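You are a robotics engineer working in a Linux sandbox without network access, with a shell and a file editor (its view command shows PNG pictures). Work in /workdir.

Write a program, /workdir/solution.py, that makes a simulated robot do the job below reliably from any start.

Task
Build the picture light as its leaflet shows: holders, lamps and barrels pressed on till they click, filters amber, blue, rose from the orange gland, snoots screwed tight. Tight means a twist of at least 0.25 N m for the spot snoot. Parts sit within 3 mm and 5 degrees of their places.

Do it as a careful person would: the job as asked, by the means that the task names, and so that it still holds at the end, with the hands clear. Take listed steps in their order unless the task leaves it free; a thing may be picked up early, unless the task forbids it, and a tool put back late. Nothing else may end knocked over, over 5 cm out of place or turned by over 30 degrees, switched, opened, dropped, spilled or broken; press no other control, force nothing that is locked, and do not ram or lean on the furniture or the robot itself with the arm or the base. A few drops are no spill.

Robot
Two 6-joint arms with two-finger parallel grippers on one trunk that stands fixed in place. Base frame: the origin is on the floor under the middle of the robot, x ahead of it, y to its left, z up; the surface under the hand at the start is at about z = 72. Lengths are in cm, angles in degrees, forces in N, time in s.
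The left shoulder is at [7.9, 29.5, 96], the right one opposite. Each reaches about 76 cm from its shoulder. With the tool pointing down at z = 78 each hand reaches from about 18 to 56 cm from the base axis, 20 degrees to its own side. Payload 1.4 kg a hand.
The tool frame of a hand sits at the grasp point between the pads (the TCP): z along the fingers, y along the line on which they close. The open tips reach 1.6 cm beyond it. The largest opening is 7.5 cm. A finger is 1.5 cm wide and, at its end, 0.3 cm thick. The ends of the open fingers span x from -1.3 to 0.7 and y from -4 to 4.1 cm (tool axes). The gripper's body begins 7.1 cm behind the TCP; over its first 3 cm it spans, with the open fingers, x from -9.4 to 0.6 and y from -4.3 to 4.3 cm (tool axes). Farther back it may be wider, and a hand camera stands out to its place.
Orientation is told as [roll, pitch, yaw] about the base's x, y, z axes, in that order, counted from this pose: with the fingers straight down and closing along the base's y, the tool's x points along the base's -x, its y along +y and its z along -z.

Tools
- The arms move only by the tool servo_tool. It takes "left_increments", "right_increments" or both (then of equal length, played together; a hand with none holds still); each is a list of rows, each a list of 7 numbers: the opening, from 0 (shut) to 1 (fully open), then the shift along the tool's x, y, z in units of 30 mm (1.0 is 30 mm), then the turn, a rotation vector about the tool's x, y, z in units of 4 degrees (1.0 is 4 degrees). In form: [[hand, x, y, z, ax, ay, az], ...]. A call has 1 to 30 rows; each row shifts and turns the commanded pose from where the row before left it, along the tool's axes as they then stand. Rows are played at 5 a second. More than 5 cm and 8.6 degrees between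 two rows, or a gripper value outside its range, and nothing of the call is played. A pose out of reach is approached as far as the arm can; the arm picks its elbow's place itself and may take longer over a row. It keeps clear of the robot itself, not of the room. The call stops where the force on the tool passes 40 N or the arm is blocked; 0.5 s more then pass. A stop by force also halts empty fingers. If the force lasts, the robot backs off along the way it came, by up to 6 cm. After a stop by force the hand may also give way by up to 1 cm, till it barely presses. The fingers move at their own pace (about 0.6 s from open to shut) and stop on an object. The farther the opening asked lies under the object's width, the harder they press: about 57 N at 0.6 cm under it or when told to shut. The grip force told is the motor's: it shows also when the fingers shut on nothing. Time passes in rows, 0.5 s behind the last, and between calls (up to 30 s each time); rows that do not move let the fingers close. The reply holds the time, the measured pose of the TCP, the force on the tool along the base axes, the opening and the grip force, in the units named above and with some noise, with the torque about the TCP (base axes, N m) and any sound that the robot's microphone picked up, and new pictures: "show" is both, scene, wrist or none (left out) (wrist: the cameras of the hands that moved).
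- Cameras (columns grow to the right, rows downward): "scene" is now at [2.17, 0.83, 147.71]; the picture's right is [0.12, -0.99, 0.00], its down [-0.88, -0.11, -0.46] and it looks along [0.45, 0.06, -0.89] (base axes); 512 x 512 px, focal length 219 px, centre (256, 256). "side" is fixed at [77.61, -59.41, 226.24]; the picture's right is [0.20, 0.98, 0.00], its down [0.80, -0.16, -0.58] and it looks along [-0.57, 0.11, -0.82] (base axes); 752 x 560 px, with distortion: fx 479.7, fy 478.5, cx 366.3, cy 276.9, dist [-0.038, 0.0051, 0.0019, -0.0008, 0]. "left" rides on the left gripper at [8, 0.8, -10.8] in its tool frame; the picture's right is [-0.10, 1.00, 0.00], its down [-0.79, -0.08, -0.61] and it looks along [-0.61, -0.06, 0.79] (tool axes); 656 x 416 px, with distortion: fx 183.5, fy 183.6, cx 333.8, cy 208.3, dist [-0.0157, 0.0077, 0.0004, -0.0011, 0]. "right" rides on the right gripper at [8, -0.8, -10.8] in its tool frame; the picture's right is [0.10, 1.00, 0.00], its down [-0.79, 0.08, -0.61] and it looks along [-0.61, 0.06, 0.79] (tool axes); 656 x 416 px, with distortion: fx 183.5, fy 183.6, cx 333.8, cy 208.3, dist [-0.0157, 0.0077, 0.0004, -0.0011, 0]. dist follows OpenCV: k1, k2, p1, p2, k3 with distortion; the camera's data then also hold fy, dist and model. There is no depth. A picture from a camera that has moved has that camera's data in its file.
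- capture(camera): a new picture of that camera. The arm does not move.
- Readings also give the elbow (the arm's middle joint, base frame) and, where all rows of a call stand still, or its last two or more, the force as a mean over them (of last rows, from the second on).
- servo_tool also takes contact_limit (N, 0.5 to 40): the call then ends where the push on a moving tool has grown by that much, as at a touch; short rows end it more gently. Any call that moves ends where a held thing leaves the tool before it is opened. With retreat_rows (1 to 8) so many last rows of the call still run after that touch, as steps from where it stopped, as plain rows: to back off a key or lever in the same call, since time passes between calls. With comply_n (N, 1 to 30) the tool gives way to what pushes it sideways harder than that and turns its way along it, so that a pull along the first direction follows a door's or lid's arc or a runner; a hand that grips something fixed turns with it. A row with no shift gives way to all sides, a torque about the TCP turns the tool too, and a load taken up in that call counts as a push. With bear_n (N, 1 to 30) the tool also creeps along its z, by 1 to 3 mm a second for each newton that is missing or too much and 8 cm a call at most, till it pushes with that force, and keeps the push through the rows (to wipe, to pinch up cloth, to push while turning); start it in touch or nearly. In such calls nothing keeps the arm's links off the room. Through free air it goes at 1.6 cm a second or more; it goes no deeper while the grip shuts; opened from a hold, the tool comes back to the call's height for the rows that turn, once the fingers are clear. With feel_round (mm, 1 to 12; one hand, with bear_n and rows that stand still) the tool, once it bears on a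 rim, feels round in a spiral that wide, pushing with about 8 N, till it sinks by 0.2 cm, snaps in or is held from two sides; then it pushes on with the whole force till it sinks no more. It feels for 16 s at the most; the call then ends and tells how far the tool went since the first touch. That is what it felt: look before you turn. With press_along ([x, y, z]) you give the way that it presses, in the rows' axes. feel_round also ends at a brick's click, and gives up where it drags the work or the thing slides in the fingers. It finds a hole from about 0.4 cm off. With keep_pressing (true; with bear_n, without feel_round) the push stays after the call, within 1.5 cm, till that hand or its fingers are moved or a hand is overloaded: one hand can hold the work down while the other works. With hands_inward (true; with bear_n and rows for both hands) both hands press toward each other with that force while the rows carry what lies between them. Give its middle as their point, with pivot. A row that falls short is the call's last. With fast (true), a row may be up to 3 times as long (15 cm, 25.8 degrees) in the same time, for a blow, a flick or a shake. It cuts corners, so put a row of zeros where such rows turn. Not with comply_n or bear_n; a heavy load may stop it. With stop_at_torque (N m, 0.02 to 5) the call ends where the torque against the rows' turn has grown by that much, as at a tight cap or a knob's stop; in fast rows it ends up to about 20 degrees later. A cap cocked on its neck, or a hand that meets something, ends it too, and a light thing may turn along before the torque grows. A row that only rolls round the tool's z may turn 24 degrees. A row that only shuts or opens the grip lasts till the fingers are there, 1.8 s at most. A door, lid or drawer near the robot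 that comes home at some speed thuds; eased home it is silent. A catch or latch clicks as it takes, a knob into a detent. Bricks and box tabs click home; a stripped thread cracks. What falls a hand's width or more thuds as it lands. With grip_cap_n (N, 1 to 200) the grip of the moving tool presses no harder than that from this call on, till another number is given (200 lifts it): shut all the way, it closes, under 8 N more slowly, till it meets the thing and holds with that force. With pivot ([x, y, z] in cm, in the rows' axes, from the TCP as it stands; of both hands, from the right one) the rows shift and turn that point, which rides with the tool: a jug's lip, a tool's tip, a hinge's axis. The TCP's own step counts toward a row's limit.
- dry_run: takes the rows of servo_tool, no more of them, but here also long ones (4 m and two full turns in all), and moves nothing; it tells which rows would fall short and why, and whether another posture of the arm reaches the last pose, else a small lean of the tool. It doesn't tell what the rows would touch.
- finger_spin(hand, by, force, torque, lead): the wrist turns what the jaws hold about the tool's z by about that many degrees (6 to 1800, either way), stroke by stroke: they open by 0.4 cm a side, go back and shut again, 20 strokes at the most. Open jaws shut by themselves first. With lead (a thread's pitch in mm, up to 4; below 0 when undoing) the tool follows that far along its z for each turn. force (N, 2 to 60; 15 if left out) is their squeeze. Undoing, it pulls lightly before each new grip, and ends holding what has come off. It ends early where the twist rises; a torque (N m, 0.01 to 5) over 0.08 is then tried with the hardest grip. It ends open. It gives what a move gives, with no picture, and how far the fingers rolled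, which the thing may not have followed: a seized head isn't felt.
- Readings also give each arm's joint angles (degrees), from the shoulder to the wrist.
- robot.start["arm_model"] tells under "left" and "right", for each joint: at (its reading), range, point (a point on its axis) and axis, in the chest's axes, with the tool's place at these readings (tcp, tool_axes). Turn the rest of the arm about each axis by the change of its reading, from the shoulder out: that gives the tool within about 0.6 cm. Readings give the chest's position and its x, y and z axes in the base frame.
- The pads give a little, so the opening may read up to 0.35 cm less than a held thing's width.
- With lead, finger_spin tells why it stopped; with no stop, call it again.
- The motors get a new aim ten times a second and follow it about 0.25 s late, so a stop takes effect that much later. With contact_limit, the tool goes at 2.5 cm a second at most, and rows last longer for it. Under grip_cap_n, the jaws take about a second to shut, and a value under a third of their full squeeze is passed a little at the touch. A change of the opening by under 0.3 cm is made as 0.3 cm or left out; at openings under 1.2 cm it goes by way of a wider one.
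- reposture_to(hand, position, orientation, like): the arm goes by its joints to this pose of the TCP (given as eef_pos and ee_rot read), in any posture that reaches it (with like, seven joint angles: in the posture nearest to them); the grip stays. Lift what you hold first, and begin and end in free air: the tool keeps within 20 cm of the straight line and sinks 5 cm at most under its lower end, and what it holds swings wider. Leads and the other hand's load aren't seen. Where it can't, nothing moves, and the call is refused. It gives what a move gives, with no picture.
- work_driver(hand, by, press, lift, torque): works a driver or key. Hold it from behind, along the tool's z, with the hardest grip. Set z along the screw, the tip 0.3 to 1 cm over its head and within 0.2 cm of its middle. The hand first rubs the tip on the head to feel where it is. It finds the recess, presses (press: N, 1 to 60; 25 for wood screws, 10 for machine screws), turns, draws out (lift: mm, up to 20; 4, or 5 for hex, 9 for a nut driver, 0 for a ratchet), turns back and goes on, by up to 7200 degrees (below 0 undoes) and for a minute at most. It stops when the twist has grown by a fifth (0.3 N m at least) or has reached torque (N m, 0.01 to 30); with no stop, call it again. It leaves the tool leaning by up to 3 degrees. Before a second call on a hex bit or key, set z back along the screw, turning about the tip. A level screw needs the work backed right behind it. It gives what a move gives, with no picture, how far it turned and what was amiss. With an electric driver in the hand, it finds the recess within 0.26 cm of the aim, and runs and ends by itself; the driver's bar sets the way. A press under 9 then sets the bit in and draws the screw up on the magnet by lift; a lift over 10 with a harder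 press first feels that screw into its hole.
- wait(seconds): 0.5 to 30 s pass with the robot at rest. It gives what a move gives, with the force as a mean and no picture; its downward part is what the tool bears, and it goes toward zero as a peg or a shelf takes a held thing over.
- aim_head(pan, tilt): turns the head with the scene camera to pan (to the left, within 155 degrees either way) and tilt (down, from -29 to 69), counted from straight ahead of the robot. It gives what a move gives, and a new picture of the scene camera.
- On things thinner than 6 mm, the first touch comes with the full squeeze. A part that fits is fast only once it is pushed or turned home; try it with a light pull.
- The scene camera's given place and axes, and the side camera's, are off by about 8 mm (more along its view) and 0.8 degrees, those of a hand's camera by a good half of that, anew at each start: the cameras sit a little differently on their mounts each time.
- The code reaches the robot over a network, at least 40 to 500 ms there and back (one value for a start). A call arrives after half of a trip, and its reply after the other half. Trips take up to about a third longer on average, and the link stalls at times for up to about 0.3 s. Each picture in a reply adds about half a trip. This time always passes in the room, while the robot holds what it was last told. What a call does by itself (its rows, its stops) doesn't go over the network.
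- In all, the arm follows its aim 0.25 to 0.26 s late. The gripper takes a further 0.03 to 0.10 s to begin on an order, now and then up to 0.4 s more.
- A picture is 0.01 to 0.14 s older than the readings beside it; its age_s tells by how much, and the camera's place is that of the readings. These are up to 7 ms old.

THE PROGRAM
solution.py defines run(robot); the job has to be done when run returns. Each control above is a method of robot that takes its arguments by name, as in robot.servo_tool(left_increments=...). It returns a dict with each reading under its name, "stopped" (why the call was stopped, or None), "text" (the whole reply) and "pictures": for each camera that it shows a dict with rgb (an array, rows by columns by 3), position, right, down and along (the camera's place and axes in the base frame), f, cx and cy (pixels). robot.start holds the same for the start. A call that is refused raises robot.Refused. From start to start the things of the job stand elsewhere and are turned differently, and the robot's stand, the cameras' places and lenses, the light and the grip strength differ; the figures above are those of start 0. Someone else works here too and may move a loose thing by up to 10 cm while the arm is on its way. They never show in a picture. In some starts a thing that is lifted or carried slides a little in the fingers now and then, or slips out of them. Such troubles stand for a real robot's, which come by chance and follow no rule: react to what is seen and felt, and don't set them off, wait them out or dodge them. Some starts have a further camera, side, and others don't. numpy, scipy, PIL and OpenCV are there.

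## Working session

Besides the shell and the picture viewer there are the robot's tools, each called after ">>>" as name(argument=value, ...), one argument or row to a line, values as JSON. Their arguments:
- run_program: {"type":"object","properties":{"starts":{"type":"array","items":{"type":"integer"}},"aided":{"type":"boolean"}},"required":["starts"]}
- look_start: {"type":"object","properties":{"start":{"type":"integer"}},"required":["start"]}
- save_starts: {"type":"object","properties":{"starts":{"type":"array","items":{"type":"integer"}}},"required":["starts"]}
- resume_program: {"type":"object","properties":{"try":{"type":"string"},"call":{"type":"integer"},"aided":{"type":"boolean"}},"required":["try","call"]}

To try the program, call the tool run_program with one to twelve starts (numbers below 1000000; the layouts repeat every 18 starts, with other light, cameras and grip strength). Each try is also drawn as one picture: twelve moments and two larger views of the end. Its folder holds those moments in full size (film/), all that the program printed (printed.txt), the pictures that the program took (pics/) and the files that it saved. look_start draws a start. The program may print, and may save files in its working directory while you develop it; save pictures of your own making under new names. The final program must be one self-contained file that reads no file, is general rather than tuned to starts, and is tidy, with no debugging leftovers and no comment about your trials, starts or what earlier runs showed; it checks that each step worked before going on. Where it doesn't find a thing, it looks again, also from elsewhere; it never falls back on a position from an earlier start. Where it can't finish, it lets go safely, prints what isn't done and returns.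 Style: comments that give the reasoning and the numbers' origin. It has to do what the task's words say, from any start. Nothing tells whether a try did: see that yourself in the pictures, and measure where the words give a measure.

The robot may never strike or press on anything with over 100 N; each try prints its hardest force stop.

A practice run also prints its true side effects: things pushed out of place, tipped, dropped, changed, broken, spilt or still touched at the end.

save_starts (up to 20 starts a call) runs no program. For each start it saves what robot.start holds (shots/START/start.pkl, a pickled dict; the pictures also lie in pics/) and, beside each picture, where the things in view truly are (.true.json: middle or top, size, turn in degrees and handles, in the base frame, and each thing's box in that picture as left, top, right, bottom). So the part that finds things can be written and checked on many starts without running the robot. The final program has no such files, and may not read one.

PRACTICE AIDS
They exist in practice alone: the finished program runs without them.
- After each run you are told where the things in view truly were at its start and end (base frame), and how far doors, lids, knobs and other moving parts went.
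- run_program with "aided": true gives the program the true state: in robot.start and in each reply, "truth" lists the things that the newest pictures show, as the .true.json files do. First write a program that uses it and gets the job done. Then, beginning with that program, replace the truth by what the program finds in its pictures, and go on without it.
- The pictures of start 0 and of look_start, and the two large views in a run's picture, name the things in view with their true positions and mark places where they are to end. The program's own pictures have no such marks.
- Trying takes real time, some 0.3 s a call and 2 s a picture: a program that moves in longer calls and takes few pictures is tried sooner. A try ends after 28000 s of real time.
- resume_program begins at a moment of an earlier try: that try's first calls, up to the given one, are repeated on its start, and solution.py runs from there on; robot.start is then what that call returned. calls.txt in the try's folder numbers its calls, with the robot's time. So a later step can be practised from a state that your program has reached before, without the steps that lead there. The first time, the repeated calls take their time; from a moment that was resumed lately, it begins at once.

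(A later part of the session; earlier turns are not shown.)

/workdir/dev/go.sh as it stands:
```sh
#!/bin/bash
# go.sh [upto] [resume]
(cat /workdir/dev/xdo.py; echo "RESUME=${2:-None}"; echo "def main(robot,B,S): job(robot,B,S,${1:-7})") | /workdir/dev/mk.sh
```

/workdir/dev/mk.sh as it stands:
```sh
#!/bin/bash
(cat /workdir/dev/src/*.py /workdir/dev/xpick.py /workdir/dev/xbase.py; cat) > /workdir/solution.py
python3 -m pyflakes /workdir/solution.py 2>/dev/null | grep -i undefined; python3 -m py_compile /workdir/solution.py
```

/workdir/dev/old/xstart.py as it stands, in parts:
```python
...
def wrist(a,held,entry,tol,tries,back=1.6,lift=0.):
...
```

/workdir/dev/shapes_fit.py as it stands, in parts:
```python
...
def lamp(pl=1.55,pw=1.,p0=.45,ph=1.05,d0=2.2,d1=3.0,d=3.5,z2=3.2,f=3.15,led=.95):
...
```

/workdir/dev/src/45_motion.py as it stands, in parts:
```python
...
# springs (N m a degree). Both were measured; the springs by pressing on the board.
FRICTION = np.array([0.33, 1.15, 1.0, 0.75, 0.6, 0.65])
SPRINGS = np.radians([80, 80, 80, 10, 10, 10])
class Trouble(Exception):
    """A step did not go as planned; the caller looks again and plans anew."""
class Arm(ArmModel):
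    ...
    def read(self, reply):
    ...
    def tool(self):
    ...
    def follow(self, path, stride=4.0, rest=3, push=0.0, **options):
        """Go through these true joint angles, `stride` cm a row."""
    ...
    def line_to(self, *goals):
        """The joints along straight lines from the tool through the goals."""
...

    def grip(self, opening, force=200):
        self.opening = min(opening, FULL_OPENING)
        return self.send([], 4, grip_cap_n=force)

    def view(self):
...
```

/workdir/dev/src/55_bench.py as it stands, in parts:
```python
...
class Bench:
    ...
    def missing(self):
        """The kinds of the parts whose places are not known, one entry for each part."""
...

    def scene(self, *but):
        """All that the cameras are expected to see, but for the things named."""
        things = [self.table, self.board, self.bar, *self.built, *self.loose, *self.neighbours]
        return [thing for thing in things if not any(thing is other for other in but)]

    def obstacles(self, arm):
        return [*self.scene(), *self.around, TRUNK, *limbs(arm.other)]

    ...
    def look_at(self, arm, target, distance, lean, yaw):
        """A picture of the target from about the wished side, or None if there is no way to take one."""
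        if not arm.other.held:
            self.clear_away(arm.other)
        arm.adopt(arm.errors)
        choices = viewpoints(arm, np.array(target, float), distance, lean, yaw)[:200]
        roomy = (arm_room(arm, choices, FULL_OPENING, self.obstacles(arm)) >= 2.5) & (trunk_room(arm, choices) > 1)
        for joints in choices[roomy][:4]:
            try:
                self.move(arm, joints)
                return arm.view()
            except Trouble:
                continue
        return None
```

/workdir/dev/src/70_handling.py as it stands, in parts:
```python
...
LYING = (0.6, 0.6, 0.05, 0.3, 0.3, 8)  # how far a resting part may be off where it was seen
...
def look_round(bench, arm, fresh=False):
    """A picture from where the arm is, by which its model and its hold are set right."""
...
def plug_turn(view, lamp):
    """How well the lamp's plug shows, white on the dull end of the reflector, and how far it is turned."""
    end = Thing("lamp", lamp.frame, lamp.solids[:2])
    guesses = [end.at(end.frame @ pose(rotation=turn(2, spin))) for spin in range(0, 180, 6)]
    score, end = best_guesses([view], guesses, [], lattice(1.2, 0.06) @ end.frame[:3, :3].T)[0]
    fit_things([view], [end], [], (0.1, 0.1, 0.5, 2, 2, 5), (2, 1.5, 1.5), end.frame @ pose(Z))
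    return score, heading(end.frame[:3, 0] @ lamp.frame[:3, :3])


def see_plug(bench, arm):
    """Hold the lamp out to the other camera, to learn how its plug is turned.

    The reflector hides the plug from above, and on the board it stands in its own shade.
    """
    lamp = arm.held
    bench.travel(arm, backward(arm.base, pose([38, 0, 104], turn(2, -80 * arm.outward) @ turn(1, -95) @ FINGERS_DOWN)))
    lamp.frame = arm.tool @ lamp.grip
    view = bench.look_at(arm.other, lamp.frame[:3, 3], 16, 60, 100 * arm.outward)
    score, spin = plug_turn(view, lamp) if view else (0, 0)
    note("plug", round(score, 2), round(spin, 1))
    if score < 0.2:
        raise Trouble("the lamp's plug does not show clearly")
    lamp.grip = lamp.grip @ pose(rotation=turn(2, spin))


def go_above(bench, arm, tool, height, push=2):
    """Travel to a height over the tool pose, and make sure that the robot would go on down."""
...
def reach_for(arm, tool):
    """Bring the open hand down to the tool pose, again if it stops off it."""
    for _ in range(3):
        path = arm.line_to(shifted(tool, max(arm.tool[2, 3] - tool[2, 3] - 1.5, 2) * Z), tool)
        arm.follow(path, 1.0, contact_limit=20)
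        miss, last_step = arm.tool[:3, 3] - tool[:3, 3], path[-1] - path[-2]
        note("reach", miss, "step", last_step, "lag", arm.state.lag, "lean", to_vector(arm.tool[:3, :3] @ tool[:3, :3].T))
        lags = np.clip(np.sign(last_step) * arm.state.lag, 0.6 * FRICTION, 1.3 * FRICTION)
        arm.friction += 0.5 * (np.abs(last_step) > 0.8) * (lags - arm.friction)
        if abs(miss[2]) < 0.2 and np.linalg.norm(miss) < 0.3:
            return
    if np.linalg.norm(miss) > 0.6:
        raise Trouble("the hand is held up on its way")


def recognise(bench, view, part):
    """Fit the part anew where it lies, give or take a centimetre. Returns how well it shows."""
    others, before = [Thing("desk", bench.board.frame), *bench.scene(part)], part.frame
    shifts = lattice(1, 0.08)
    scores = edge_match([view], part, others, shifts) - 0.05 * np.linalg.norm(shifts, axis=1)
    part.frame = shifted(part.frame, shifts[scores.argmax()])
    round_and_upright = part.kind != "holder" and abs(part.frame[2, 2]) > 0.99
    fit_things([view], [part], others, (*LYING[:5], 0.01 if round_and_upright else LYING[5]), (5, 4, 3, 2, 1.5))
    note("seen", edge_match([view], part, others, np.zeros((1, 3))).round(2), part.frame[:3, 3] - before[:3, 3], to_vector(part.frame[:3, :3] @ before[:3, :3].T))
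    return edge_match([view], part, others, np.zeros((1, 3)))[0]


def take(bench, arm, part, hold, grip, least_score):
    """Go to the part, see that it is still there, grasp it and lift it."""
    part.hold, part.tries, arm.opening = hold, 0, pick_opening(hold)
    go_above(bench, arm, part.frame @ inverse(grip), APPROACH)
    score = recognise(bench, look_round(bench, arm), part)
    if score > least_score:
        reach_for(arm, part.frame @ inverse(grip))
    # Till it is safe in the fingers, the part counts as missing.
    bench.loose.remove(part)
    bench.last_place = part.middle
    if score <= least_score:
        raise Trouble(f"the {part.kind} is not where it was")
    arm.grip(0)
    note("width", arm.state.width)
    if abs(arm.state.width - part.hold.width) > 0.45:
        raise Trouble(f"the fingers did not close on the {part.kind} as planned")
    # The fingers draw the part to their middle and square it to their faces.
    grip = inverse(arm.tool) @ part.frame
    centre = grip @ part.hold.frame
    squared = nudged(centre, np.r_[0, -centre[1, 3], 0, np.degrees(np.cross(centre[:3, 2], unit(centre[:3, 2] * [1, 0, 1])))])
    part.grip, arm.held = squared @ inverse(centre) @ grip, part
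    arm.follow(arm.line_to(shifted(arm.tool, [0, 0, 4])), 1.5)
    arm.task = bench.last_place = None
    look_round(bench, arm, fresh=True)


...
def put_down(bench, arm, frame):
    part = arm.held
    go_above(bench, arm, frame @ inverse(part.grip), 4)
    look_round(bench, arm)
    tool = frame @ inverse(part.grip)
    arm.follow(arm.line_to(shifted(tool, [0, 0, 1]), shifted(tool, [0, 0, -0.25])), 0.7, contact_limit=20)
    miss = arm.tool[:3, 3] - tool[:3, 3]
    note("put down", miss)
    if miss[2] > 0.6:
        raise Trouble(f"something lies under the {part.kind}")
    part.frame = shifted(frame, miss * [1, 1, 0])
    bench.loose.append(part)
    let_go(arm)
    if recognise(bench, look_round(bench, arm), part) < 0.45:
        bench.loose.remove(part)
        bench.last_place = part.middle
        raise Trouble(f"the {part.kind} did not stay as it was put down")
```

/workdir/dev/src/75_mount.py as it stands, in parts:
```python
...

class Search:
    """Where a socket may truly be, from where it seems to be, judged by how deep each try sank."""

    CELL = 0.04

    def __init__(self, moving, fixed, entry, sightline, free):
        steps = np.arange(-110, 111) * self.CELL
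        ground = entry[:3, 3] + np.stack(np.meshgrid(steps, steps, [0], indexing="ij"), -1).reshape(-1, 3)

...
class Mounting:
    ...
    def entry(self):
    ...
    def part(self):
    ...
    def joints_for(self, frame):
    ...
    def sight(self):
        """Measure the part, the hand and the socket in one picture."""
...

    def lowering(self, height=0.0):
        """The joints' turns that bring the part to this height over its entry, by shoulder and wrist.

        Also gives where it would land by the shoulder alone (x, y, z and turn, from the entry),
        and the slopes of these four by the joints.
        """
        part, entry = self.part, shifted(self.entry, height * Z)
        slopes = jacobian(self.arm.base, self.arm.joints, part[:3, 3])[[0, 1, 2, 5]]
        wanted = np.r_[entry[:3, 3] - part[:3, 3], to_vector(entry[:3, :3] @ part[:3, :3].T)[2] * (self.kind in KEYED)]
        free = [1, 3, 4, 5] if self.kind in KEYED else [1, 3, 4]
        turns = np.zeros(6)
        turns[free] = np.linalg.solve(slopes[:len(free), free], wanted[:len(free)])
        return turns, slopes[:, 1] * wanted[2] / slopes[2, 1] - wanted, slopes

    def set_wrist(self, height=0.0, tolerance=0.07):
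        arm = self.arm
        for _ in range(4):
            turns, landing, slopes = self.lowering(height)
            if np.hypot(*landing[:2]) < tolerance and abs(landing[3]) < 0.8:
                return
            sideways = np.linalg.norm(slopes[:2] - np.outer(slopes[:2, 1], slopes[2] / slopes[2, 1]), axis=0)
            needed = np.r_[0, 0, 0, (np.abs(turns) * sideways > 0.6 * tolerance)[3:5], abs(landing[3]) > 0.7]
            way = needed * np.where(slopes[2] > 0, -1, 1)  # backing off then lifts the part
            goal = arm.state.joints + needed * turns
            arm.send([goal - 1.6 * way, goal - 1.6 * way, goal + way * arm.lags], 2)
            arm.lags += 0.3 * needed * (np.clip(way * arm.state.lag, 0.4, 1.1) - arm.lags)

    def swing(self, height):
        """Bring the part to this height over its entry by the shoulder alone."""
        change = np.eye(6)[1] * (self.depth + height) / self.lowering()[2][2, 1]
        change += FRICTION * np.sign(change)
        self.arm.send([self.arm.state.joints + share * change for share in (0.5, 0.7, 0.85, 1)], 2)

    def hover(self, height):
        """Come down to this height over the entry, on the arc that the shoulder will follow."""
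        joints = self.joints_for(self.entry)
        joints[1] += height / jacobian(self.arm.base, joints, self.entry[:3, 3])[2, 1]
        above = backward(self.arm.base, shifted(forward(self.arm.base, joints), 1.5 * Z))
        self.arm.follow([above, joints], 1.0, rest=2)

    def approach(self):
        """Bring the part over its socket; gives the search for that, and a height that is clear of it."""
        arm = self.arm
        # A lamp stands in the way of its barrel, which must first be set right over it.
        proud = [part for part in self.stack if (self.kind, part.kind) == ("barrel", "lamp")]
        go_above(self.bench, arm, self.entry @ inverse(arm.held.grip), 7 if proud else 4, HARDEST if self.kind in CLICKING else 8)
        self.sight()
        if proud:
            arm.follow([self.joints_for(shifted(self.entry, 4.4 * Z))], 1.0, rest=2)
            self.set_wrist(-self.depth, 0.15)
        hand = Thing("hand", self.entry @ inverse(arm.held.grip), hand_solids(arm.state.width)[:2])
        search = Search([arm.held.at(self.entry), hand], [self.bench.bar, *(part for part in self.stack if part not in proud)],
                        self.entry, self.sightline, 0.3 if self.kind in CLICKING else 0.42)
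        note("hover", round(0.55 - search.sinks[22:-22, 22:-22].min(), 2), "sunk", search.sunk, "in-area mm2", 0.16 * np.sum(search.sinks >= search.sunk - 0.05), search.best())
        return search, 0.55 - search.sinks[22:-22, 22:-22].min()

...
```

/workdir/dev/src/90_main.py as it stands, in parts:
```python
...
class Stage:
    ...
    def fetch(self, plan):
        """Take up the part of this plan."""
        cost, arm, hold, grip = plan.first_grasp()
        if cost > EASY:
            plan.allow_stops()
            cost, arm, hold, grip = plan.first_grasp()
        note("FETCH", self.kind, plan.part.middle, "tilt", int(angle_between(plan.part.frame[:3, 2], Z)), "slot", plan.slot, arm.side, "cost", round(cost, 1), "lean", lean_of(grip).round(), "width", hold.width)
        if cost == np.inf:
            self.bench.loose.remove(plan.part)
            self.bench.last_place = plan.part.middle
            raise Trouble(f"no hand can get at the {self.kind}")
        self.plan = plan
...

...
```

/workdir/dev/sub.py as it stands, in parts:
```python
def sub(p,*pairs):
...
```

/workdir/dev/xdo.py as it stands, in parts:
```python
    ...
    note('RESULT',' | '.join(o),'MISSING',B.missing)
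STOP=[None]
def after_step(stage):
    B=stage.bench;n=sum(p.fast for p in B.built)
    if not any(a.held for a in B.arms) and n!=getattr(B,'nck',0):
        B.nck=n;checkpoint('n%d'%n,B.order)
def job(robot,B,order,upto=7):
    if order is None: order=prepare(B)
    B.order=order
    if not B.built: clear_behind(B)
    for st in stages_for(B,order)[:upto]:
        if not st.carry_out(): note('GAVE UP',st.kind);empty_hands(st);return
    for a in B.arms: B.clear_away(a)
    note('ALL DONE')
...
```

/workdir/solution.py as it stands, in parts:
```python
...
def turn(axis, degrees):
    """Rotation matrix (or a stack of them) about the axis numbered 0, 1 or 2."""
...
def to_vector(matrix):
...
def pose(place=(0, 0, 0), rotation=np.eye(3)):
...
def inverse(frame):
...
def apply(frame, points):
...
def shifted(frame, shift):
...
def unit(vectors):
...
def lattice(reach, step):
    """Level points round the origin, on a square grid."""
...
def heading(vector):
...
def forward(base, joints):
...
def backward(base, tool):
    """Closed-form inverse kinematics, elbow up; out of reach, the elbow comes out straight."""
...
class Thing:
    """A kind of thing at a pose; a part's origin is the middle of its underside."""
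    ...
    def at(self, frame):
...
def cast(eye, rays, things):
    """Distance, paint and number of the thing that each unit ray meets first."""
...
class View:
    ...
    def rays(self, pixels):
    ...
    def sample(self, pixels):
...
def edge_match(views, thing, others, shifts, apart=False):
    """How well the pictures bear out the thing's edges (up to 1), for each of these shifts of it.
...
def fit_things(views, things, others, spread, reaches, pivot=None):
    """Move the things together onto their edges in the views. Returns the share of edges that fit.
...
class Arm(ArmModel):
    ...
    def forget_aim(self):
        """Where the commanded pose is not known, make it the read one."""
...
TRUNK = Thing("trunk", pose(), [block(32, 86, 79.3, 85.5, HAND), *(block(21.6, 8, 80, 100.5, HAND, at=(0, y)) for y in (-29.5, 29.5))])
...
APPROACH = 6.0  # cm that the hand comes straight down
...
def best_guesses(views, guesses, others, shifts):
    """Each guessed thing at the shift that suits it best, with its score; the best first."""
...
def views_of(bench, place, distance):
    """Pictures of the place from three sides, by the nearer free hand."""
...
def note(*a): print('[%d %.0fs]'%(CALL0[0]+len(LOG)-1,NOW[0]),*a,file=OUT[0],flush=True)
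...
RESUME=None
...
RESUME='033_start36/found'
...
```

View /workdir/dev/m.png

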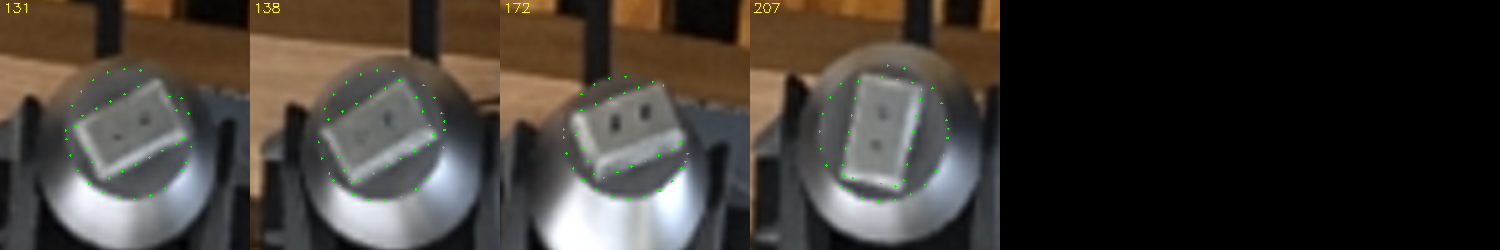

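```bash
cd /workdir; cat > /tmp/e.py <<'E'
exec(open('/workdir/dev/sub.py').read())
s=open('/workdir/dev/src/70_handling.py').read()
a=s.index('    end = Thing("lamp", lamp.frame');b=s.index('def see_plug')
s=s[:a]+'''    guesses = [Thing("lamp", lamp.frame @ pose(rotation=turn(2, spin)), lamp.solids[:2]) for spin in range(0, 180, 10)]
    fits = []
    for _, end in best_guesses([view], guesses, [], lattice(1.2, 0.06) @ lamp.frame[:3, :3].T):
        fit_things([view], [end], [], (0.1, 0.1, 0.5, 2, 2, 5), (2, 1.5, 1.5), end.frame @ pose(Z))
        pixels = view.pixels(apply(end.frame, lattice(1.5, 0.05) + Z))
        paints = cast(view.eye, view.rays(pixels), [end])[1]
        likeness = np.corrcoef(view.sample(pixels[paints != UNKNOWN]).mean(1), paints[paints != UNKNOWN] == WHITE)[0, 1]
        fits.append((np.nan_to_num(likeness), heading(end.frame[:3, 0] @ lamp.frame[:3, :3])))
    return max(fits)


'''+s[b:]
s=s.replace('if score < 0.2:','if score < 0.5:')
a=s.index('def recognise');b=s.index('def take(')
s=s[:a]+'''def recognise(bench, views, part, least_score):
    """Fit the part anew where it lies, give or take a centimetre. Tells whether it shows there."""
    others, seen = [Thing("desk", bench.board.frame), *bench.scene(part)], part.at(part.frame)
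    shifts = lattice(1, 0.08)
    scores = edge_match(views, seen, others, shifts) - 0.05 * np.linalg.norm(shifts, axis=1)
    seen.frame = shifted(seen.frame, shifts[scores.argmax()])
    round_and_upright = part.kind != "holder" and abs(part.frame[2, 2]) > 0.99
    fit_things(views, [seen], others, (*LYING[:5], 0.01 if round_and_upright else LYING[5]), (5, 4, 3, 2, 1.5))
    score = edge_match(views, seen, others, lattice(0.1 * (len(views) > 1), 0.1), apart=True)[0]
    note("seen", len(views), score.round(2), seen.frame[:3, 3] - part.frame[:3, 3], to_vector(seen.frame[:3, :3] @ part.frame[:3, :3].T))
    if score > least_score:
        part.frame = seen.frame
    return score > least_score


def look_again(bench, part, least_score):
    """Where the part did not show from above, something may have been in the way. If not, it counts as missing."""
    views = views_of(bench, part.middle, 19)
    if not views or not recognise(bench, views, part, least_score):
        bench.lose(part)
        raise Trouble(f"the {part.kind} is not where it was")


'''+s[b:]
open('/workdir/dev/src/70_handling.py','w').write(s)
sub('70_handling.py',('''    score = recognise(bench, look_round(bench, arm), part)
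    if score > least_score:
        reach_for(arm, part.frame @ inverse(grip))
    # Till it is safe in the fingers, the part counts as missing.
    bench.loose.remove(part)
    bench.last_place = part.middle
    if score <= least_score:
        raise Trouble(f"the {part.kind} is not where it was")
''','''    if not recognise(bench, [look_round(bench, arm)], part, least_score):
        look_again(bench, part, least_score)
        go_above(bench, arm, part.frame @ inverse(grip), APPROACH)
        look_round(bench, arm)
    reach_for(arm, part.frame @ inverse(grip))
    bench.lose(part)  # till it is safe in the fingers
'''),
('''    if recognise(bench, look_round(bench, arm), part) < 0.45:
        bench.loose.remove(part)
        bench.last_place = part.middle
        raise Trouble(f"the {part.kind} did not stay as it was put down")''','''    if not recognise(bench, [look_round(bench, arm)], part, 0.45):
        look_again(bench, part, 0.45)'''),
('''        arm.follow(path, 1.0, contact_limit=20)
        miss, last_step = arm.tool[:3, 3] - tool[:3, 3], path[-1] - path[-2]
''','''        miss, last_step = arm.come_down(path, contact_limit=20), path[-1] - path[-2]
'''),
('''    arm.follow(arm.line_to(shifted(tool, [0, 0, 1]), shifted(tool, [0, 0, -0.25])), 0.7, contact_limit=20)
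    miss = arm.tool[:3, 3] - tool[:3, 3]
''','''    miss = arm.come_down(arm.line_to(shifted(tool, Z), shifted(tool, -0.25 * Z)), contact_limit=20) - 0.25 * Z
'''))
sub('45_motion.py',('''    def grip(self, opening''','''    def come_down(self, path, **options):
        """Follow a way down and tell how far the TCP ends off it.

        The faster a joint goes, the further it overshoots, so the shoulder always keeps one pace.
        """
        before, goal = forward(self.base, path[-2:])[:, :3, 3]
        stride = 1.45 * np.linalg.norm(goal - before) / max(abs(path[-1][1] - path[-2][1]), 1e-3)
        self.follow(path, np.clip(stride, 0.5, 1.1), **options)
        return self.tool[:3, 3] - goal

    def grip(self, opening'''),('[0.33, 1.15, 1.0, 0.75, 0.6, 0.65]','[0.33, 1.2, 1.0, 0.65, 0.6, 0.65]'))
sub('55_bench.py',('things = [self.table, self.board, self.bar, *self.built, *self.loose, *self.neighbours]','things = [self.table, self.board, self.bar, *self.built, *self.loose, *self.neighbours, TRUNK]'),
('*self.around, TRUNK, *limbs','*self.around, *limbs'),
('''    def scene(self''','''    def lose(self, part):
        self.loose.remove(part)
        self.last_place = part.middle

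    def scene(self'''),
('''        for joints in choices[roomy][:4]:''','''        eyes = (forward(arm.base, choices) @ arm.mount)[:, :3, 3]
        roomy &= cast(np.array(target, float), unit(eyes - target), [TRUNK])[0] > np.linalg.norm(eyes - target, axis=1)
        for joints in choices[roomy][:4]:'''))
sub('90_main.py',('''            self.bench.loose.remove(plan.part)
            self.bench.last_place = plan.part.middle
''','''            self.bench.lose(plan.part)
'''))
sub('75_mount.py',('''        above = backward(self.arm.base, shifted(forward(self.arm.base, joints), 1.5 * Z))
        self.arm.follow([above, joints], 1.0, rest=2)
''','''        tool = forward(self.arm.base, joints)
        self.arm.follow(self.arm.line_to(shifted(tool, 0.9 * Z), tool), 0.8, rest=2)

    def pass_lamp(self):
        """Bring the barrel's lower end down round its lamp, which leaves it 4 mm on each side."""
        for attempt in range(6):
            self.offset[:3] = turn(2, 140 * attempt) @ [0.25 * (attempt > 1), 0, LAMP_TOP]
            self.hover(0.9)
            self.set_wrist(tolerance=0.1)
            self.swing(-0.9)
            note("lamp passed?", self.part[:3, 3] - self.entry[:3, 3])
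            if self.depth > 0.45:
                self.offset[:3] = 0
                return
            self.swing(1.2)
            self.sight()
        raise Trouble("the barrel does not pass over its lamp")
'''),
('''            arm.follow([self.joints_for(shifted(self.entry, 4.4 * Z))], 1.0, rest=2)
            self.set_wrist(-self.depth, 0.15)
''','''            self.pass_lamp()
'''),('7 if proud else 4,','4 + LAMP_TOP * bool(proud),'),
('''    def lowering(self, height=0.0):
        """The joints' turns that bring the part to this height over its entry, by shoulder and wrist.''','''    def lowering(self):
        """The joints' turns that bring the part to its entry, by shoulder and wrist.'''),
('part, entry = self.part, shifted(self.entry, height * Z)','part, entry = self.part, self.entry'),
('def set_wrist(self, height=0.0, tolerance','def set_wrist(self, tolerance'),('self.lowering(height)','self.lowering()'),
('''class Search:''','''LAMP_TOP = 2.6  # cm over the barrel's entry


class Search:'''))
E
python3 /tmp/e.py;OMP_NUM_THREADS=1 python3 dev/t42.py 038_start36 033_start36 | cut -c1-40; dev/go.sh 7 "'038_start36/n6'"; python3 dev/undef.py solution.py
```

```text
038_start36 131 [0.64 8.01] [(np.float64
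038_start36 138 [0.65 5.27] [(np.float64
038_start36 172 [ 0.64 59.84] [(np.float
038_start36 207 [  0.77 168.58] [(np.flo
undefined []
```

```bash
cd /workdir; wc -l runs/038_start36/calls.txt; sed -n '398,402p' runs/038_start36/calls.txt | cut -c1-150
```

```text
791 runs/038_start36/calls.txt
398 713.4 s servo_tool
399 714.8 s servo_tool
400 717.6 s servo_tool
401 720.0 s dry_run
402 724.0 s servo_tool
```

>>> resume_program(
  try="038_start36",
  call=400,
  aided=true,
)

```text
start 36: the program ran to its end; ended at 2771 s after 1249 calls; force stops 1, the hardest at 40 N; side effects: light filter0 is still touched; light barrel0 is still touched; picture: runs/039_start36/film.png
truly, at the start (base frame, cm): ceiling bar middle [34.9, 5.8, 74.5], turned -89.0 degrees; amber filter middle [19.8, 2.1, 73.9], turned -14.0 degrees; blue filter middle [21.2, -6.7, 73.9], turned 89.0 degrees; rose filter middle [45.9, 1.7, 73.9], turned -91.0 degrees; lamp holder middle [22.2, -23.4, 76.2], turned -104.0 degrees; spot lamp middle [47.1, 29.6, 75.0], turned 62.0 degrees; spot barrel middle [18.5, -14.5, 75.7], turned 82.0 degrees; spot snoot middle [19.5, 43.2, 75.0], turned 11.0 degrees; lamp holder middle [45.6, -9.6, 76.2], turned -64.0 degrees; spot lamp middle [25.7, 22.6, 75.0], turned 7.0 degrees; spot barrel middle [35.8, -20.1, 75.7], turned 172.0 degrees; spot snoot middle [46.1, 18.2, 75.0], turned 43.0 degrees; lamp holder middle [40.8, -38.0, 73.9], turned 178.0 degrees; spot lamp middle [21.7, 16.5, 75.0], turned 169.0 degrees; spot barrel middle [46.1, -23.7, 75.7], turned -113.0 degrees; spot snoot middle [36.0, 36.7, 75.0], turned 105.0 degrees
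truly, at the end (base frame, cm): ceiling bar middle [34.8, 5.8, 74.5], turned -88.0 degrees; amber filter middle [32.1, 16.6, 86.2], turned 125.0 degrees; blue filter middle [21.2, -6.7, 73.9], turned 89.0 degrees; rose filter middle [45.9, 1.7, 73.9], turned -91.0 degrees; lamp holder middle [35.1, -6.0, 77.6], turned -88.0 degrees; spot lamp middle [35.1, -6.0, 81.6], turned 91.0 degrees; spot barrel middle [33.8, 16.9, 82.5], turned 130.0 degrees; spot snoot middle [19.5, 43.2, 75.0], turned 11.0 degrees; lamp holder middle [34.8, 4.9, 77.6], turned -88.0 degrees; spot lamp middle [34.8, 4.9, 81.4], turned 93.0 degrees; spot barrel middle [35.1, -6.0, 82.1], turned -164.0 degrees; spot snoot middle [48.2, 20.6, 75.0], turned 49.0 degrees; lamp holder middle [34.3, 16.3, 78.1], turned 91.0 degrees; spot lamp middle [43.0, 14.6, 74.5], turned 53.0 degrees; spot barrel middle [34.8, 4.9, 82.1], turned -73.0 degrees; spot snoot middle [36.0, 36.7, 75.0], turned 105.0 degrees
```

```bash
cd /workdir; cut -c1-190 runs/039_start36/out.txt | grep -v "hover\|press 14\|held \|bar [01]" | head -120
```

```text
[400 0s] FETCH barrel [ 46.11 -23.64  75.64] tilt 0 slot 2 right cost 0.2 lean 15.0 width 4.88
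[406 729s] seen 1 0.77 [ 0.04  0.03 -0.07] [-0.06  0.23  0.  ]
[407 733s] reach [0.11 0.05 0.23] step [ 0.    1.89  0.   -1.38 -0.   -0.  ] lag [-0.45  1.34 -0.   -0.8  -0.46 -1.15] lean [-0.24 -0.13  0.65]
[408 737s] reach [-0.16  0.08 -0.03] step [ 0.    1.55  0.   -1.14 -0.   -0.  ] lag [-0.4   1.11  0.07 -1.22  0.38 -1.21] lean [0.01 0.68 0.74]
[409 738s] width 4.86
[411 740s] MOUNT barrel 1 cost 0.2 spin 130
[417 745s] stack 0.89 [ 0.27  0.18 -0.28] [ 0.03 -0.05 -0.  ]
[423 756s] lamp passed? [-0.09 -0.34 -0.62]
[425 758s] stack 0.98 [ 0.95 -0.21  0.13] [0.02 0.05 0.  ]
[430 766s] peck 0 aim [0. 0. 0.] reached [-0.09 -0.32 -0.83] chance 0.46 holder[34.9, 4.9, 77.6] y-89 t0 barrel[35.0, 5.1, 82.9] y-74 t5
[431 769s] straight [ 0.21  0.52 -0.  ] [ 0.04 -0.02  0.5 ] [3.23 5.47 5.01]
[433 772s] press 22 [-0.15 -0.2   0.17] [ 0.19  0.8  19.03] False
[434 773s]   | servo_tool heard: snap
[434 773s] press 28 [-0.32 -0.45 -0.38] [-0.46 -0.69 23.54] True
[435 775s] unloaded [0.05 0.02 0.04] [1.33 1.3  1.92]
[437 779s] CHECKPOINT n7 call 437
[437 779s] FETCH barrel [ 35.87 -19.95  75.65] tilt 0 slot 2 right cost 0.2 lean 15.0 width 4.88
[443 785s] seen 1 0.73 [ 0.04  0.06 -0.07] [-0.12  0.23 -0.  ]
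[444 789s] reach [-0.02 -0.05 -0.06] step [ 0.01  2.95  0.   -2.14 -0.   -0.01] lag [ 0.4   1.05  0.95 -0.75 -0.1  -0.97] lean [0.03 0.06 0.28]
[445 790s] width 4.89
[447 792s] MOUNT barrel 2 cost 0.1 spin 110
[453 797s] stack 0.84 [-0.06  0.45 -0.07] [ 0.    0.01 -0.  ]
[456 803s] lamp passed? [-0.27 -0.12 -0.72]
[462 811s] stack 0.95 [ 1.1  -0.14  0.28] [ 0.01  0.08 -0.  ]
[463 813s] peck 0 aim [0. 0. 0.] reached [-0.09 -0.03 -1.8 ] chance 0.68 holder[35.2, -6.1, 77.6] y-89 t0 barrel[35.3, -5.9, 82.8] y-165 t6
[464 815s] straight [ 0.26  0.14 -0.  ] [ 0.03 -0.09  0.47] [3.42 4.05 4.07]
[466 818s] press 22 [-0.1  -0.15  0.28] [-0.13  1.11 18.89] False
[467 820s]   | servo_tool heard: snap
[467 820s] press 28 [-0.4  -0.37 -0.3 ] [ 0.01  1.02 22.58] True
[468 822s] unloaded [ 0.09 -0.07  0.02] [1.21 1.88 1.  ]
[470 826s] CHECKPOINT n8 call 470
[470 826s] FETCH barrel [ 18.69 -14.27  75.68] tilt 0 slot 0 right cost 5.2 lean -5.0 width 4.88
[476 835s] seen 1 0.04 [ 0.01  0.11 -0.  ] [ 0. -0. -0.]
[491 848s] seen 3 0.53 [-0.01  0.02 -0.02] [-0.01  0.    0.  ]
[498 859s] reach [ 0.04 -0.49 -0.26] step [ 0.03  3.72  0.   -2.75  0.   -0.03] lag [ 0.75  0.96  0.35 -0.13  1.09 -1.58] lean [-0.37 -0.25  0.43]
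[499 863s] reach [ 0.41 -0.2  -0.12] step [ 0.02  2.71  0.   -2.02  0.   -0.02] lag [ 0.83  0.81  0.08 -0.14  1.02 -1.62] lean [ 0.43 -1.1   0.35]
[500 867s] reach [ 0.34 -0.26 -0.04] step [ 0.02  2.7   0.   -2.02  0.   -0.02] lag [ 0.82  0.97 -0.04 -0.24  1.04 -1.61] lean [ 0.33 -1.01  0.36]
[501 868s] width 4.86
[503 870s] stop? 3.2 inf [ 30.   -19.05  73.2 ] 0
[510 878s] put down [ 0.29 -0.01 -0.26]
[513 882s] seen 1 0.56 [-0.23 -0.09 -0.08] [-0.03  0.07 -0.  ]
[513 882s] FETCH barrel [ 30.07 -19.15  75.6 ] tilt 0 slot 0 left cost 0.6 lean 25.0 width 4.88
[519 892s] seen 1 0.68 [-0.01 -0.06 -0.01] [ 0.14 -0.02  0.  ]
[520 900s] reach [2.89 1.02 4.28] step [-0.02  1.7   0.   -1.29  0.01  0.02] lag [-0.5   3.42  5.86 -7.5  -9.43  4.85] lean [ 4.22 -8.8   0.08]
[521 906s] reach [3.16 0.39 4.75] step [-0.02  1.65  0.   -1.25  0.01  0.02] lag [-0.4   3.21  6.39 -7.36 -9.68  5.09] lean [ 5.02 -8.76 -0.23]
[522 914s] reach [3.02 0.81 4.25] step [-0.01  1.3   0.   -1.    0.01  0.01] lag [-0.14  3.82  5.73 -7.02 -9.48  5.34] lean [ 3.82 -9.3  -0.34]
[523 921s] FETCH barrel [ 30.05 -19.22  75.59] tilt 0 slot 0 right cost 1.9 lean 35.0 width 4.88
[537 931s] seen 1 0.71 [ 0.    0.19 -0.04] [-0.17  0.08 -0.  ]
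[538 936s] reach [-0.49 -0.31 -0.26] step [ 0.    3.35  0.   -2.62 -0.   -0.  ] lag [ 0.66  0.61  1.03 -1.77 -0.71 -1.67] lean [-0.43  1.12  0.47]
[539 940s] reach [-0.27 -0.26 -0.22] step [ 0.    2.98  0.   -2.33 -0.   -0.  ] lag [ 0.63  0.48 -0.01 -1.31 -0.67 -1.67] lean [-0.34  0.53  0.5 ]
[540 944s] reach [ 0.01 -0.18 -0.16] step [ 0.    2.98  0.   -2.34 -0.   -0.  ] lag [ 0.63  0.31  0.18 -0.97 -0.7  -1.58] lean [-0.17  0.05  0.44]
[541 946s] width 4.86
[543 947s] MOUNT barrel 0 cost 1.1 spin 90
[549 954s] bar slid? 0.59 0.68 [-0.29  0.36] [-0.   -0.   -0.72]
[549 954s] stack 0.21 [-0.99  0.6   0.18] [0.09 0.06 0.01]
[555 965s] lamp passed? [-0.23 -0.25 -0.83]
[561 973s] bar slid? 0.51 0.53 [0.07 0.21] [0.   0.   0.37]
[561 973s] stack 0.28 [-4.44  1.44  1.46] [0.08 0.11 0.03]
[563 977s] peck 0 aim [0. 0. 0.] reached [ 1.71  3.13 12.49] chance 0.0 barrel[35.4, 16.7, 83.9] y85 t3 holder[34.7, 16.3, 78.2] y91 t15
[565 981s] peck 1 aim [0. 0. 0.] reached [ 1.55  2.85 12.22] chance 0.0 barrel[35.4, 16.7, 83.9] y85 t3 holder[34.7, 16.3, 78.2] y91 t15
[567 984s] peck 2 aim [0. 0. 0.] reached [ 1.56  3.17 12.69] chance 0.0 barrel[35.4, 16.7, 83.9] y86 t3 holder[34.7, 16.3, 78.2] y91 t15
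[573 994s] peck 3 aim [0. 0. 0.] reached [ 1.34  3.96 12.81] chance 0.0 barrel[35.4, 16.8, 83.9] y86 t3 holder[34.7, 16.4, 78.2] y91 t15
[575 996s] bar slid? 0.49 0.49 [ 0.31 -0.16] [-0.   -0.    2.28]
[575 996s] stack 0.31 [-1.82  1.26  0.77] [0.09 0.13 0.01]
[580 1004s] peck 4 aim [0. 0. 0.] reached [ 1.5   5.76 12.46] chance 0.0 barrel[35.3, 16.8, 83.9] y86 t4 holder[34.7, 16.4, 78.2] y91 t15
[586 1014s] peck 5 aim [0. 0. 0.] reached [ 1.71  5.64 13.06] chance 0.0 barrel[35.3, 16.8, 83.9] y86 t6 holder[34.7, 16.4, 78.2] y91 t15
[592 1024s] peck 6 aim [0. 0. 0.] reached [ 1.66  5.93 13.28] chance 0.0 barrel[35.2, 16.8, 84.0] y86 t7 holder[34.7, 16.4, 78.2] y91 t15
[598 1034s] peck 7 aim [0. 0. 0.] reached [ 2.03  5.35 13.81] chance 0.0 barrel[35.2, 16.8, 84.0] y86 t8 holder[34.7, 16.4, 78.2] y91 t15
[600 1036s] bar slid? 0.56 0.62 [-0.04  0.69] [ 0.    0.   -0.62]
[600 1036s] stack 0.33 [-3.14  0.93  0.85] [0.09 0.1  0.02]
[605 1044s] peck 8 aim [0. 0. 0.] reached [ 3.57  4.14 15.77] chance 0.0 barrel[35.4, 16.8, 84.1] y86 t10 holder[34.7, 16.4, 78.2] y91 t15
[611 1054s] peck 9 aim [0. 0. 0.] reached [ 3.06  4.88 15.66] chance 0.0 barrel[35.3, 16.9, 84.1] y87 t10 holder[34.7, 16.4, 78.2] y91 t14
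[617 1064s] peck 10 aim [0. 0. 0.] reached [ 4.53  5.58 16.18] chance 0.0 barrel[35.4, 17.0, 84.1] y88 t11 holder[34.7, 16.4, 78.2] y91 t14
[623 1073s] peck 11 aim [0. 0. 0.] reached [ 4.   5.1 15.9] chance 0.0 barrel[35.3, 17.0, 84.1] y89 t12 holder[34.7, 16.5, 78.2] y91 t14
[625 1075s] bar slid? 0.54 0.53 [-0.05  0.12] [0.   0.   0.31]
[625 1075s] stack 0.33 [-3.91  0.01  0.94] [0.05 0.17 0.03]
[630 1084s] peck 12 aim [0. 0. 0.] reached [ 4.66  6.05 15.03] chance 0.0 barrel[35.1, 17.2, 84.1] y91 t12 holder[34.7, 16.5, 78.2] y91 t14
[636 1094s] peck 13 aim [0. 0. 0.] reached [ 4.75  7.94 15.38] chance 0.0 barrel[35.1, 17.4, 84.0] y92 t13 holder[34.7, 16.5, 78.2] y91 t13
[642 1103s] peck 14 aim [0. 0. 0.] reached [ 6.06 10.71 14.98] chance 0.0 barrel[35.2, 17.6, 84.0] y94 t13 holder[34.7, 16.5, 78.2] y91 t13
[648 1113s] peck 15 aim [0. 0. 0.] reached [ 5.76 10.74 14.82] chance 0.0 barrel[35.1, 17.6, 84.0] y95 t14 holder[34.7, 16.5, 78.2] y91 t13
[650 1115s] bar slid? 0.53 0.44 [-0.35  0.12] [-0.   0.  -2.5]
[650 1115s] stack 0.17 [ 1.24 -0.39 -0.2 ] [ 0.03  0.02 -0.01]
[655 1123s] peck 16 aim [0. 0. 0.] reached [ 6.5  14.84 15.75] chance 0.0 holder[34.7, 16.5, 78.2] y91 t13
[661 1133s] peck 17 aim [0. 0. 0.] reached [ 7.39 15.1  16.38] chance 0.0 holder[34.7, 16.5, 78.2] y91 t13
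[667 1143s] peck 18 aim [0. 0. 0.] reached [ 7.29 14.85 16.55] chance 0.0 holder[34.7, 16.5, 78.2] y91 t13
[673 1153s] peck 19 aim [0. 0. 0.] reached [ 7.05 15.65 17.11] chance 0.0 holder[34.7, 16.5, 78.2] y91 t13
[675 1154s] bar slid? 0.61 0.31 [-0.36  0.51] [ 0.    0.   -2.74]
[675 1154s] stack 0.23 [0.13 0.61 0.17] [ 0.01  0.   -0.  ]
[680 1163s] peck 20 aim [0. 0. 0.] reached [ 7.09 15.78 17.53] chance 0.0 holder[34.7, 16.5, 78.2] y91 t13
[686 1173s] peck 21 aim [0. 0. 0.] reached [ 8.36 18.45 17.57] chance 0.0 holder[34.7, 16.5, 78.2] y91 t13
[692 1182s] peck 22 aim [0. 0. 0.] reached [ 9.74 20.19 17.71] chance 0.0 holder[34.7, 16.4, 78.2] y91 t13
[698 1192s] peck 23 aim [0. 0. 0.] reached [10.3  21.88 17.71] chance 0.0 holder[34.7, 16.4, 78.2] y91 t13
[699 1194s] TROUBLE the barrel does not find its socket
[700 1199s] MOUNT barrel 0 cost 2.9 spin 120
[706 1202s] stack 0.28 [-0.77  0.93 -0.55] [0.   0.05 0.01]
[712 1213s] lamp passed? [ 0.07 -0.17 -0.48]
[715 1216s] stack 0.15 [-1.04 -0.41 -0.06] [-0.05  0.05  0.  ]
[720 1225s] peck 0 aim [0. 0. 0.] reached [1.55 0.86 5.94] chance 0.0 barrel[35.0, 16.2, 83.7] y115 t4 holder[34.7, 16.4, 78.2] y91 t13
[723 1230s] peck 1 aim [0.   0.   0.16] reached [1.64 1.33 5.73] chance 0.01 barrel[35.0, 16.3, 83.6] y116 t4 holder[34.7, 16.4, 78.2] y91 t13
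[729 1240s] peck 2 aim [0.   0.   2.21] reached [1.25 2.07 5.58] chance 0.01 barrel[34.9, 16.3, 83.6] y117 t3 holder[34.7, 16.4, 78.2] y91 t13
[735 1250s] peck 3 aim [ 1.6  -4.8   4.93] reached [1.36 2.31 6.02] chance 0.01 barrel[34.9, 16.3, 83.6] y118 t3 holder[34.7, 16.4, 78.2] y91 t13
[737 1251s] stack 0.23 [-1.86 -0.7   0.33] [-0.01  0.18  0.02]
[742 1260s] peck 4 aim [ 1.6  -4.8   5.29] reached [ 2.42 -2.98  6.91] chance 0.05 barrel[34.9, 16.1, 83.7] y118 t4 holder[34.7, 16.4, 78.2] y91 t13
[748 1270s] peck 5 aim [ 3.6  -1.6   5.31] reached [ 4.49 -0.96  7.14] chance 0.01 barrel[35.1, 16.3, 83.8] y119 t3 holder[34.7, 16.4, 78.2] y91 t13
[754 1280s] peck 6 aim [-1.6  -1.2   5.54] reached [-1.22 -2.35  5.76] chance 0.07 barrel[34.5, 16.1, 83.7] y121 t3 holder[34.7, 16.4, 78.2] y91 t13
[759 1288s] peck 7 aim [-3.2 -2.4  5.3] reached [-3.17 -2.61  6.55] chance 0.03 barrel[34.3, 16.1, 83.7] y122 t3 holder[34.7, 16.4, 78.2] y91 t13
[761 1290s] stack 0.22 [-0.09  0.47 -0.4 ] [-0.05  0.15  0.01]
[766 1298s] peck 8 aim [-2.4  1.2  5.1] reached [-2.62 -0.5   5.55] chance 0.04 barrel[34.4, 16.2, 83.6] y123 t3 holder[34.7, 16.4, 78.2] y91 t13
[770 1304s] peck 9 aim [-1.6   3.2   4.96] reached [-2.17  2.76  4.66] chance 0.06 barrel[34.4, 16.5, 83.5] y124 t3 holder[34.7, 16.4, 78.2] y91 t13
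[772 1309s] straight [ 1.3   0.63 -0.  ] [-0.25 -0.02  1.53] [-3.07 -3.31  5.64]
[773 1311s] straight [ 0.26  0.72 -0.  ] [-0.21 -0.04  1.56] [2.95 3.94 7.39]
[775 1314s] press 22 [-0.41 -0.52  0.85] [ 0.36  0.03 19.92] False
[776 1316s]   | servo_tool stopped in row 5 (right hand): the arm was blocked; the commanded pose is now the measured one
[778 1318s] TROUBLE stopped in row 5 (right hand): the arm was blocked; the commanded pose is now the measured one
[779 1322s] stop? 4.4 inf [ 41.99 -18.83  73.2 ] 0
[786 1336s] put down [-0.21 -0.07 -0.1 ]
[789 1341s] seen 1 0.7 [ 0.05 -0.03 -0.04] [-0.02  0.41 -0.  ]
[789 1341s] FETCH barrel [ 41.85 -18.92  75.64] tilt 0 slot 0 left cost 2.4 lean 35.0 width 4.88
[795 1350s] seen 1 0.7 [ 0.05 -0.03 -0.02] [ 0.16  0.22 -0.  ]
[796 1354s] reach [ 0.06 -0.21  0.15] step [-0.01  1.47  0.   -1.2   0.01  0.01] lag [ 0.36  1.55  0.01 -0.37 -0.45 -0.43] lean [-0.99 -0.69 -0.35]
```

```bash
cd /workdir; python3 - <<'E'
s=open('dev/xdo.py').read()
s=s.replace("    B=stage.bench;n=sum","    if NOW[0]>LIMIT: raise RuntimeError('dev time limit')\n    B=stage.bench;n=sum").replace("STOP=[None]","LIMIT=2400")
s=s.replace("    B.order=order\n","    B.order=order\n    if RESUME:\n        for a in B.arms: a.forget_aim()\n")
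open('dev/xdo.py','w').write(s)
E
cat > dev/sum.sh <<'E'
#!/bin/bash
# sum.sh RUN : one line per start
for d in /workdir/runs/$1_start*; do n=${d##*start}; echo "== $n L$((n%18)) $(grep -o 'CHECKPOINT n[0-9]*' $d/out.txt | tail -1) pecks $(grep -c '] peck' $d/out.txt) fetch $(grep -c FETCH $d/out.txt) $(tail -1 $d/out.txt)"; grep -h "RESULT\|TROUBLE\|GAVE\|ALL DONE\|Error\|Refused\|File \|heard: [^s]" $d/out.txt | cut -c1-${2:-150} | head -${3:-14}; done
E
chmod +x dev/sum.sh; dev/go.sh; python3 dev/undef.py solution.py
```

```text
undefined []
```

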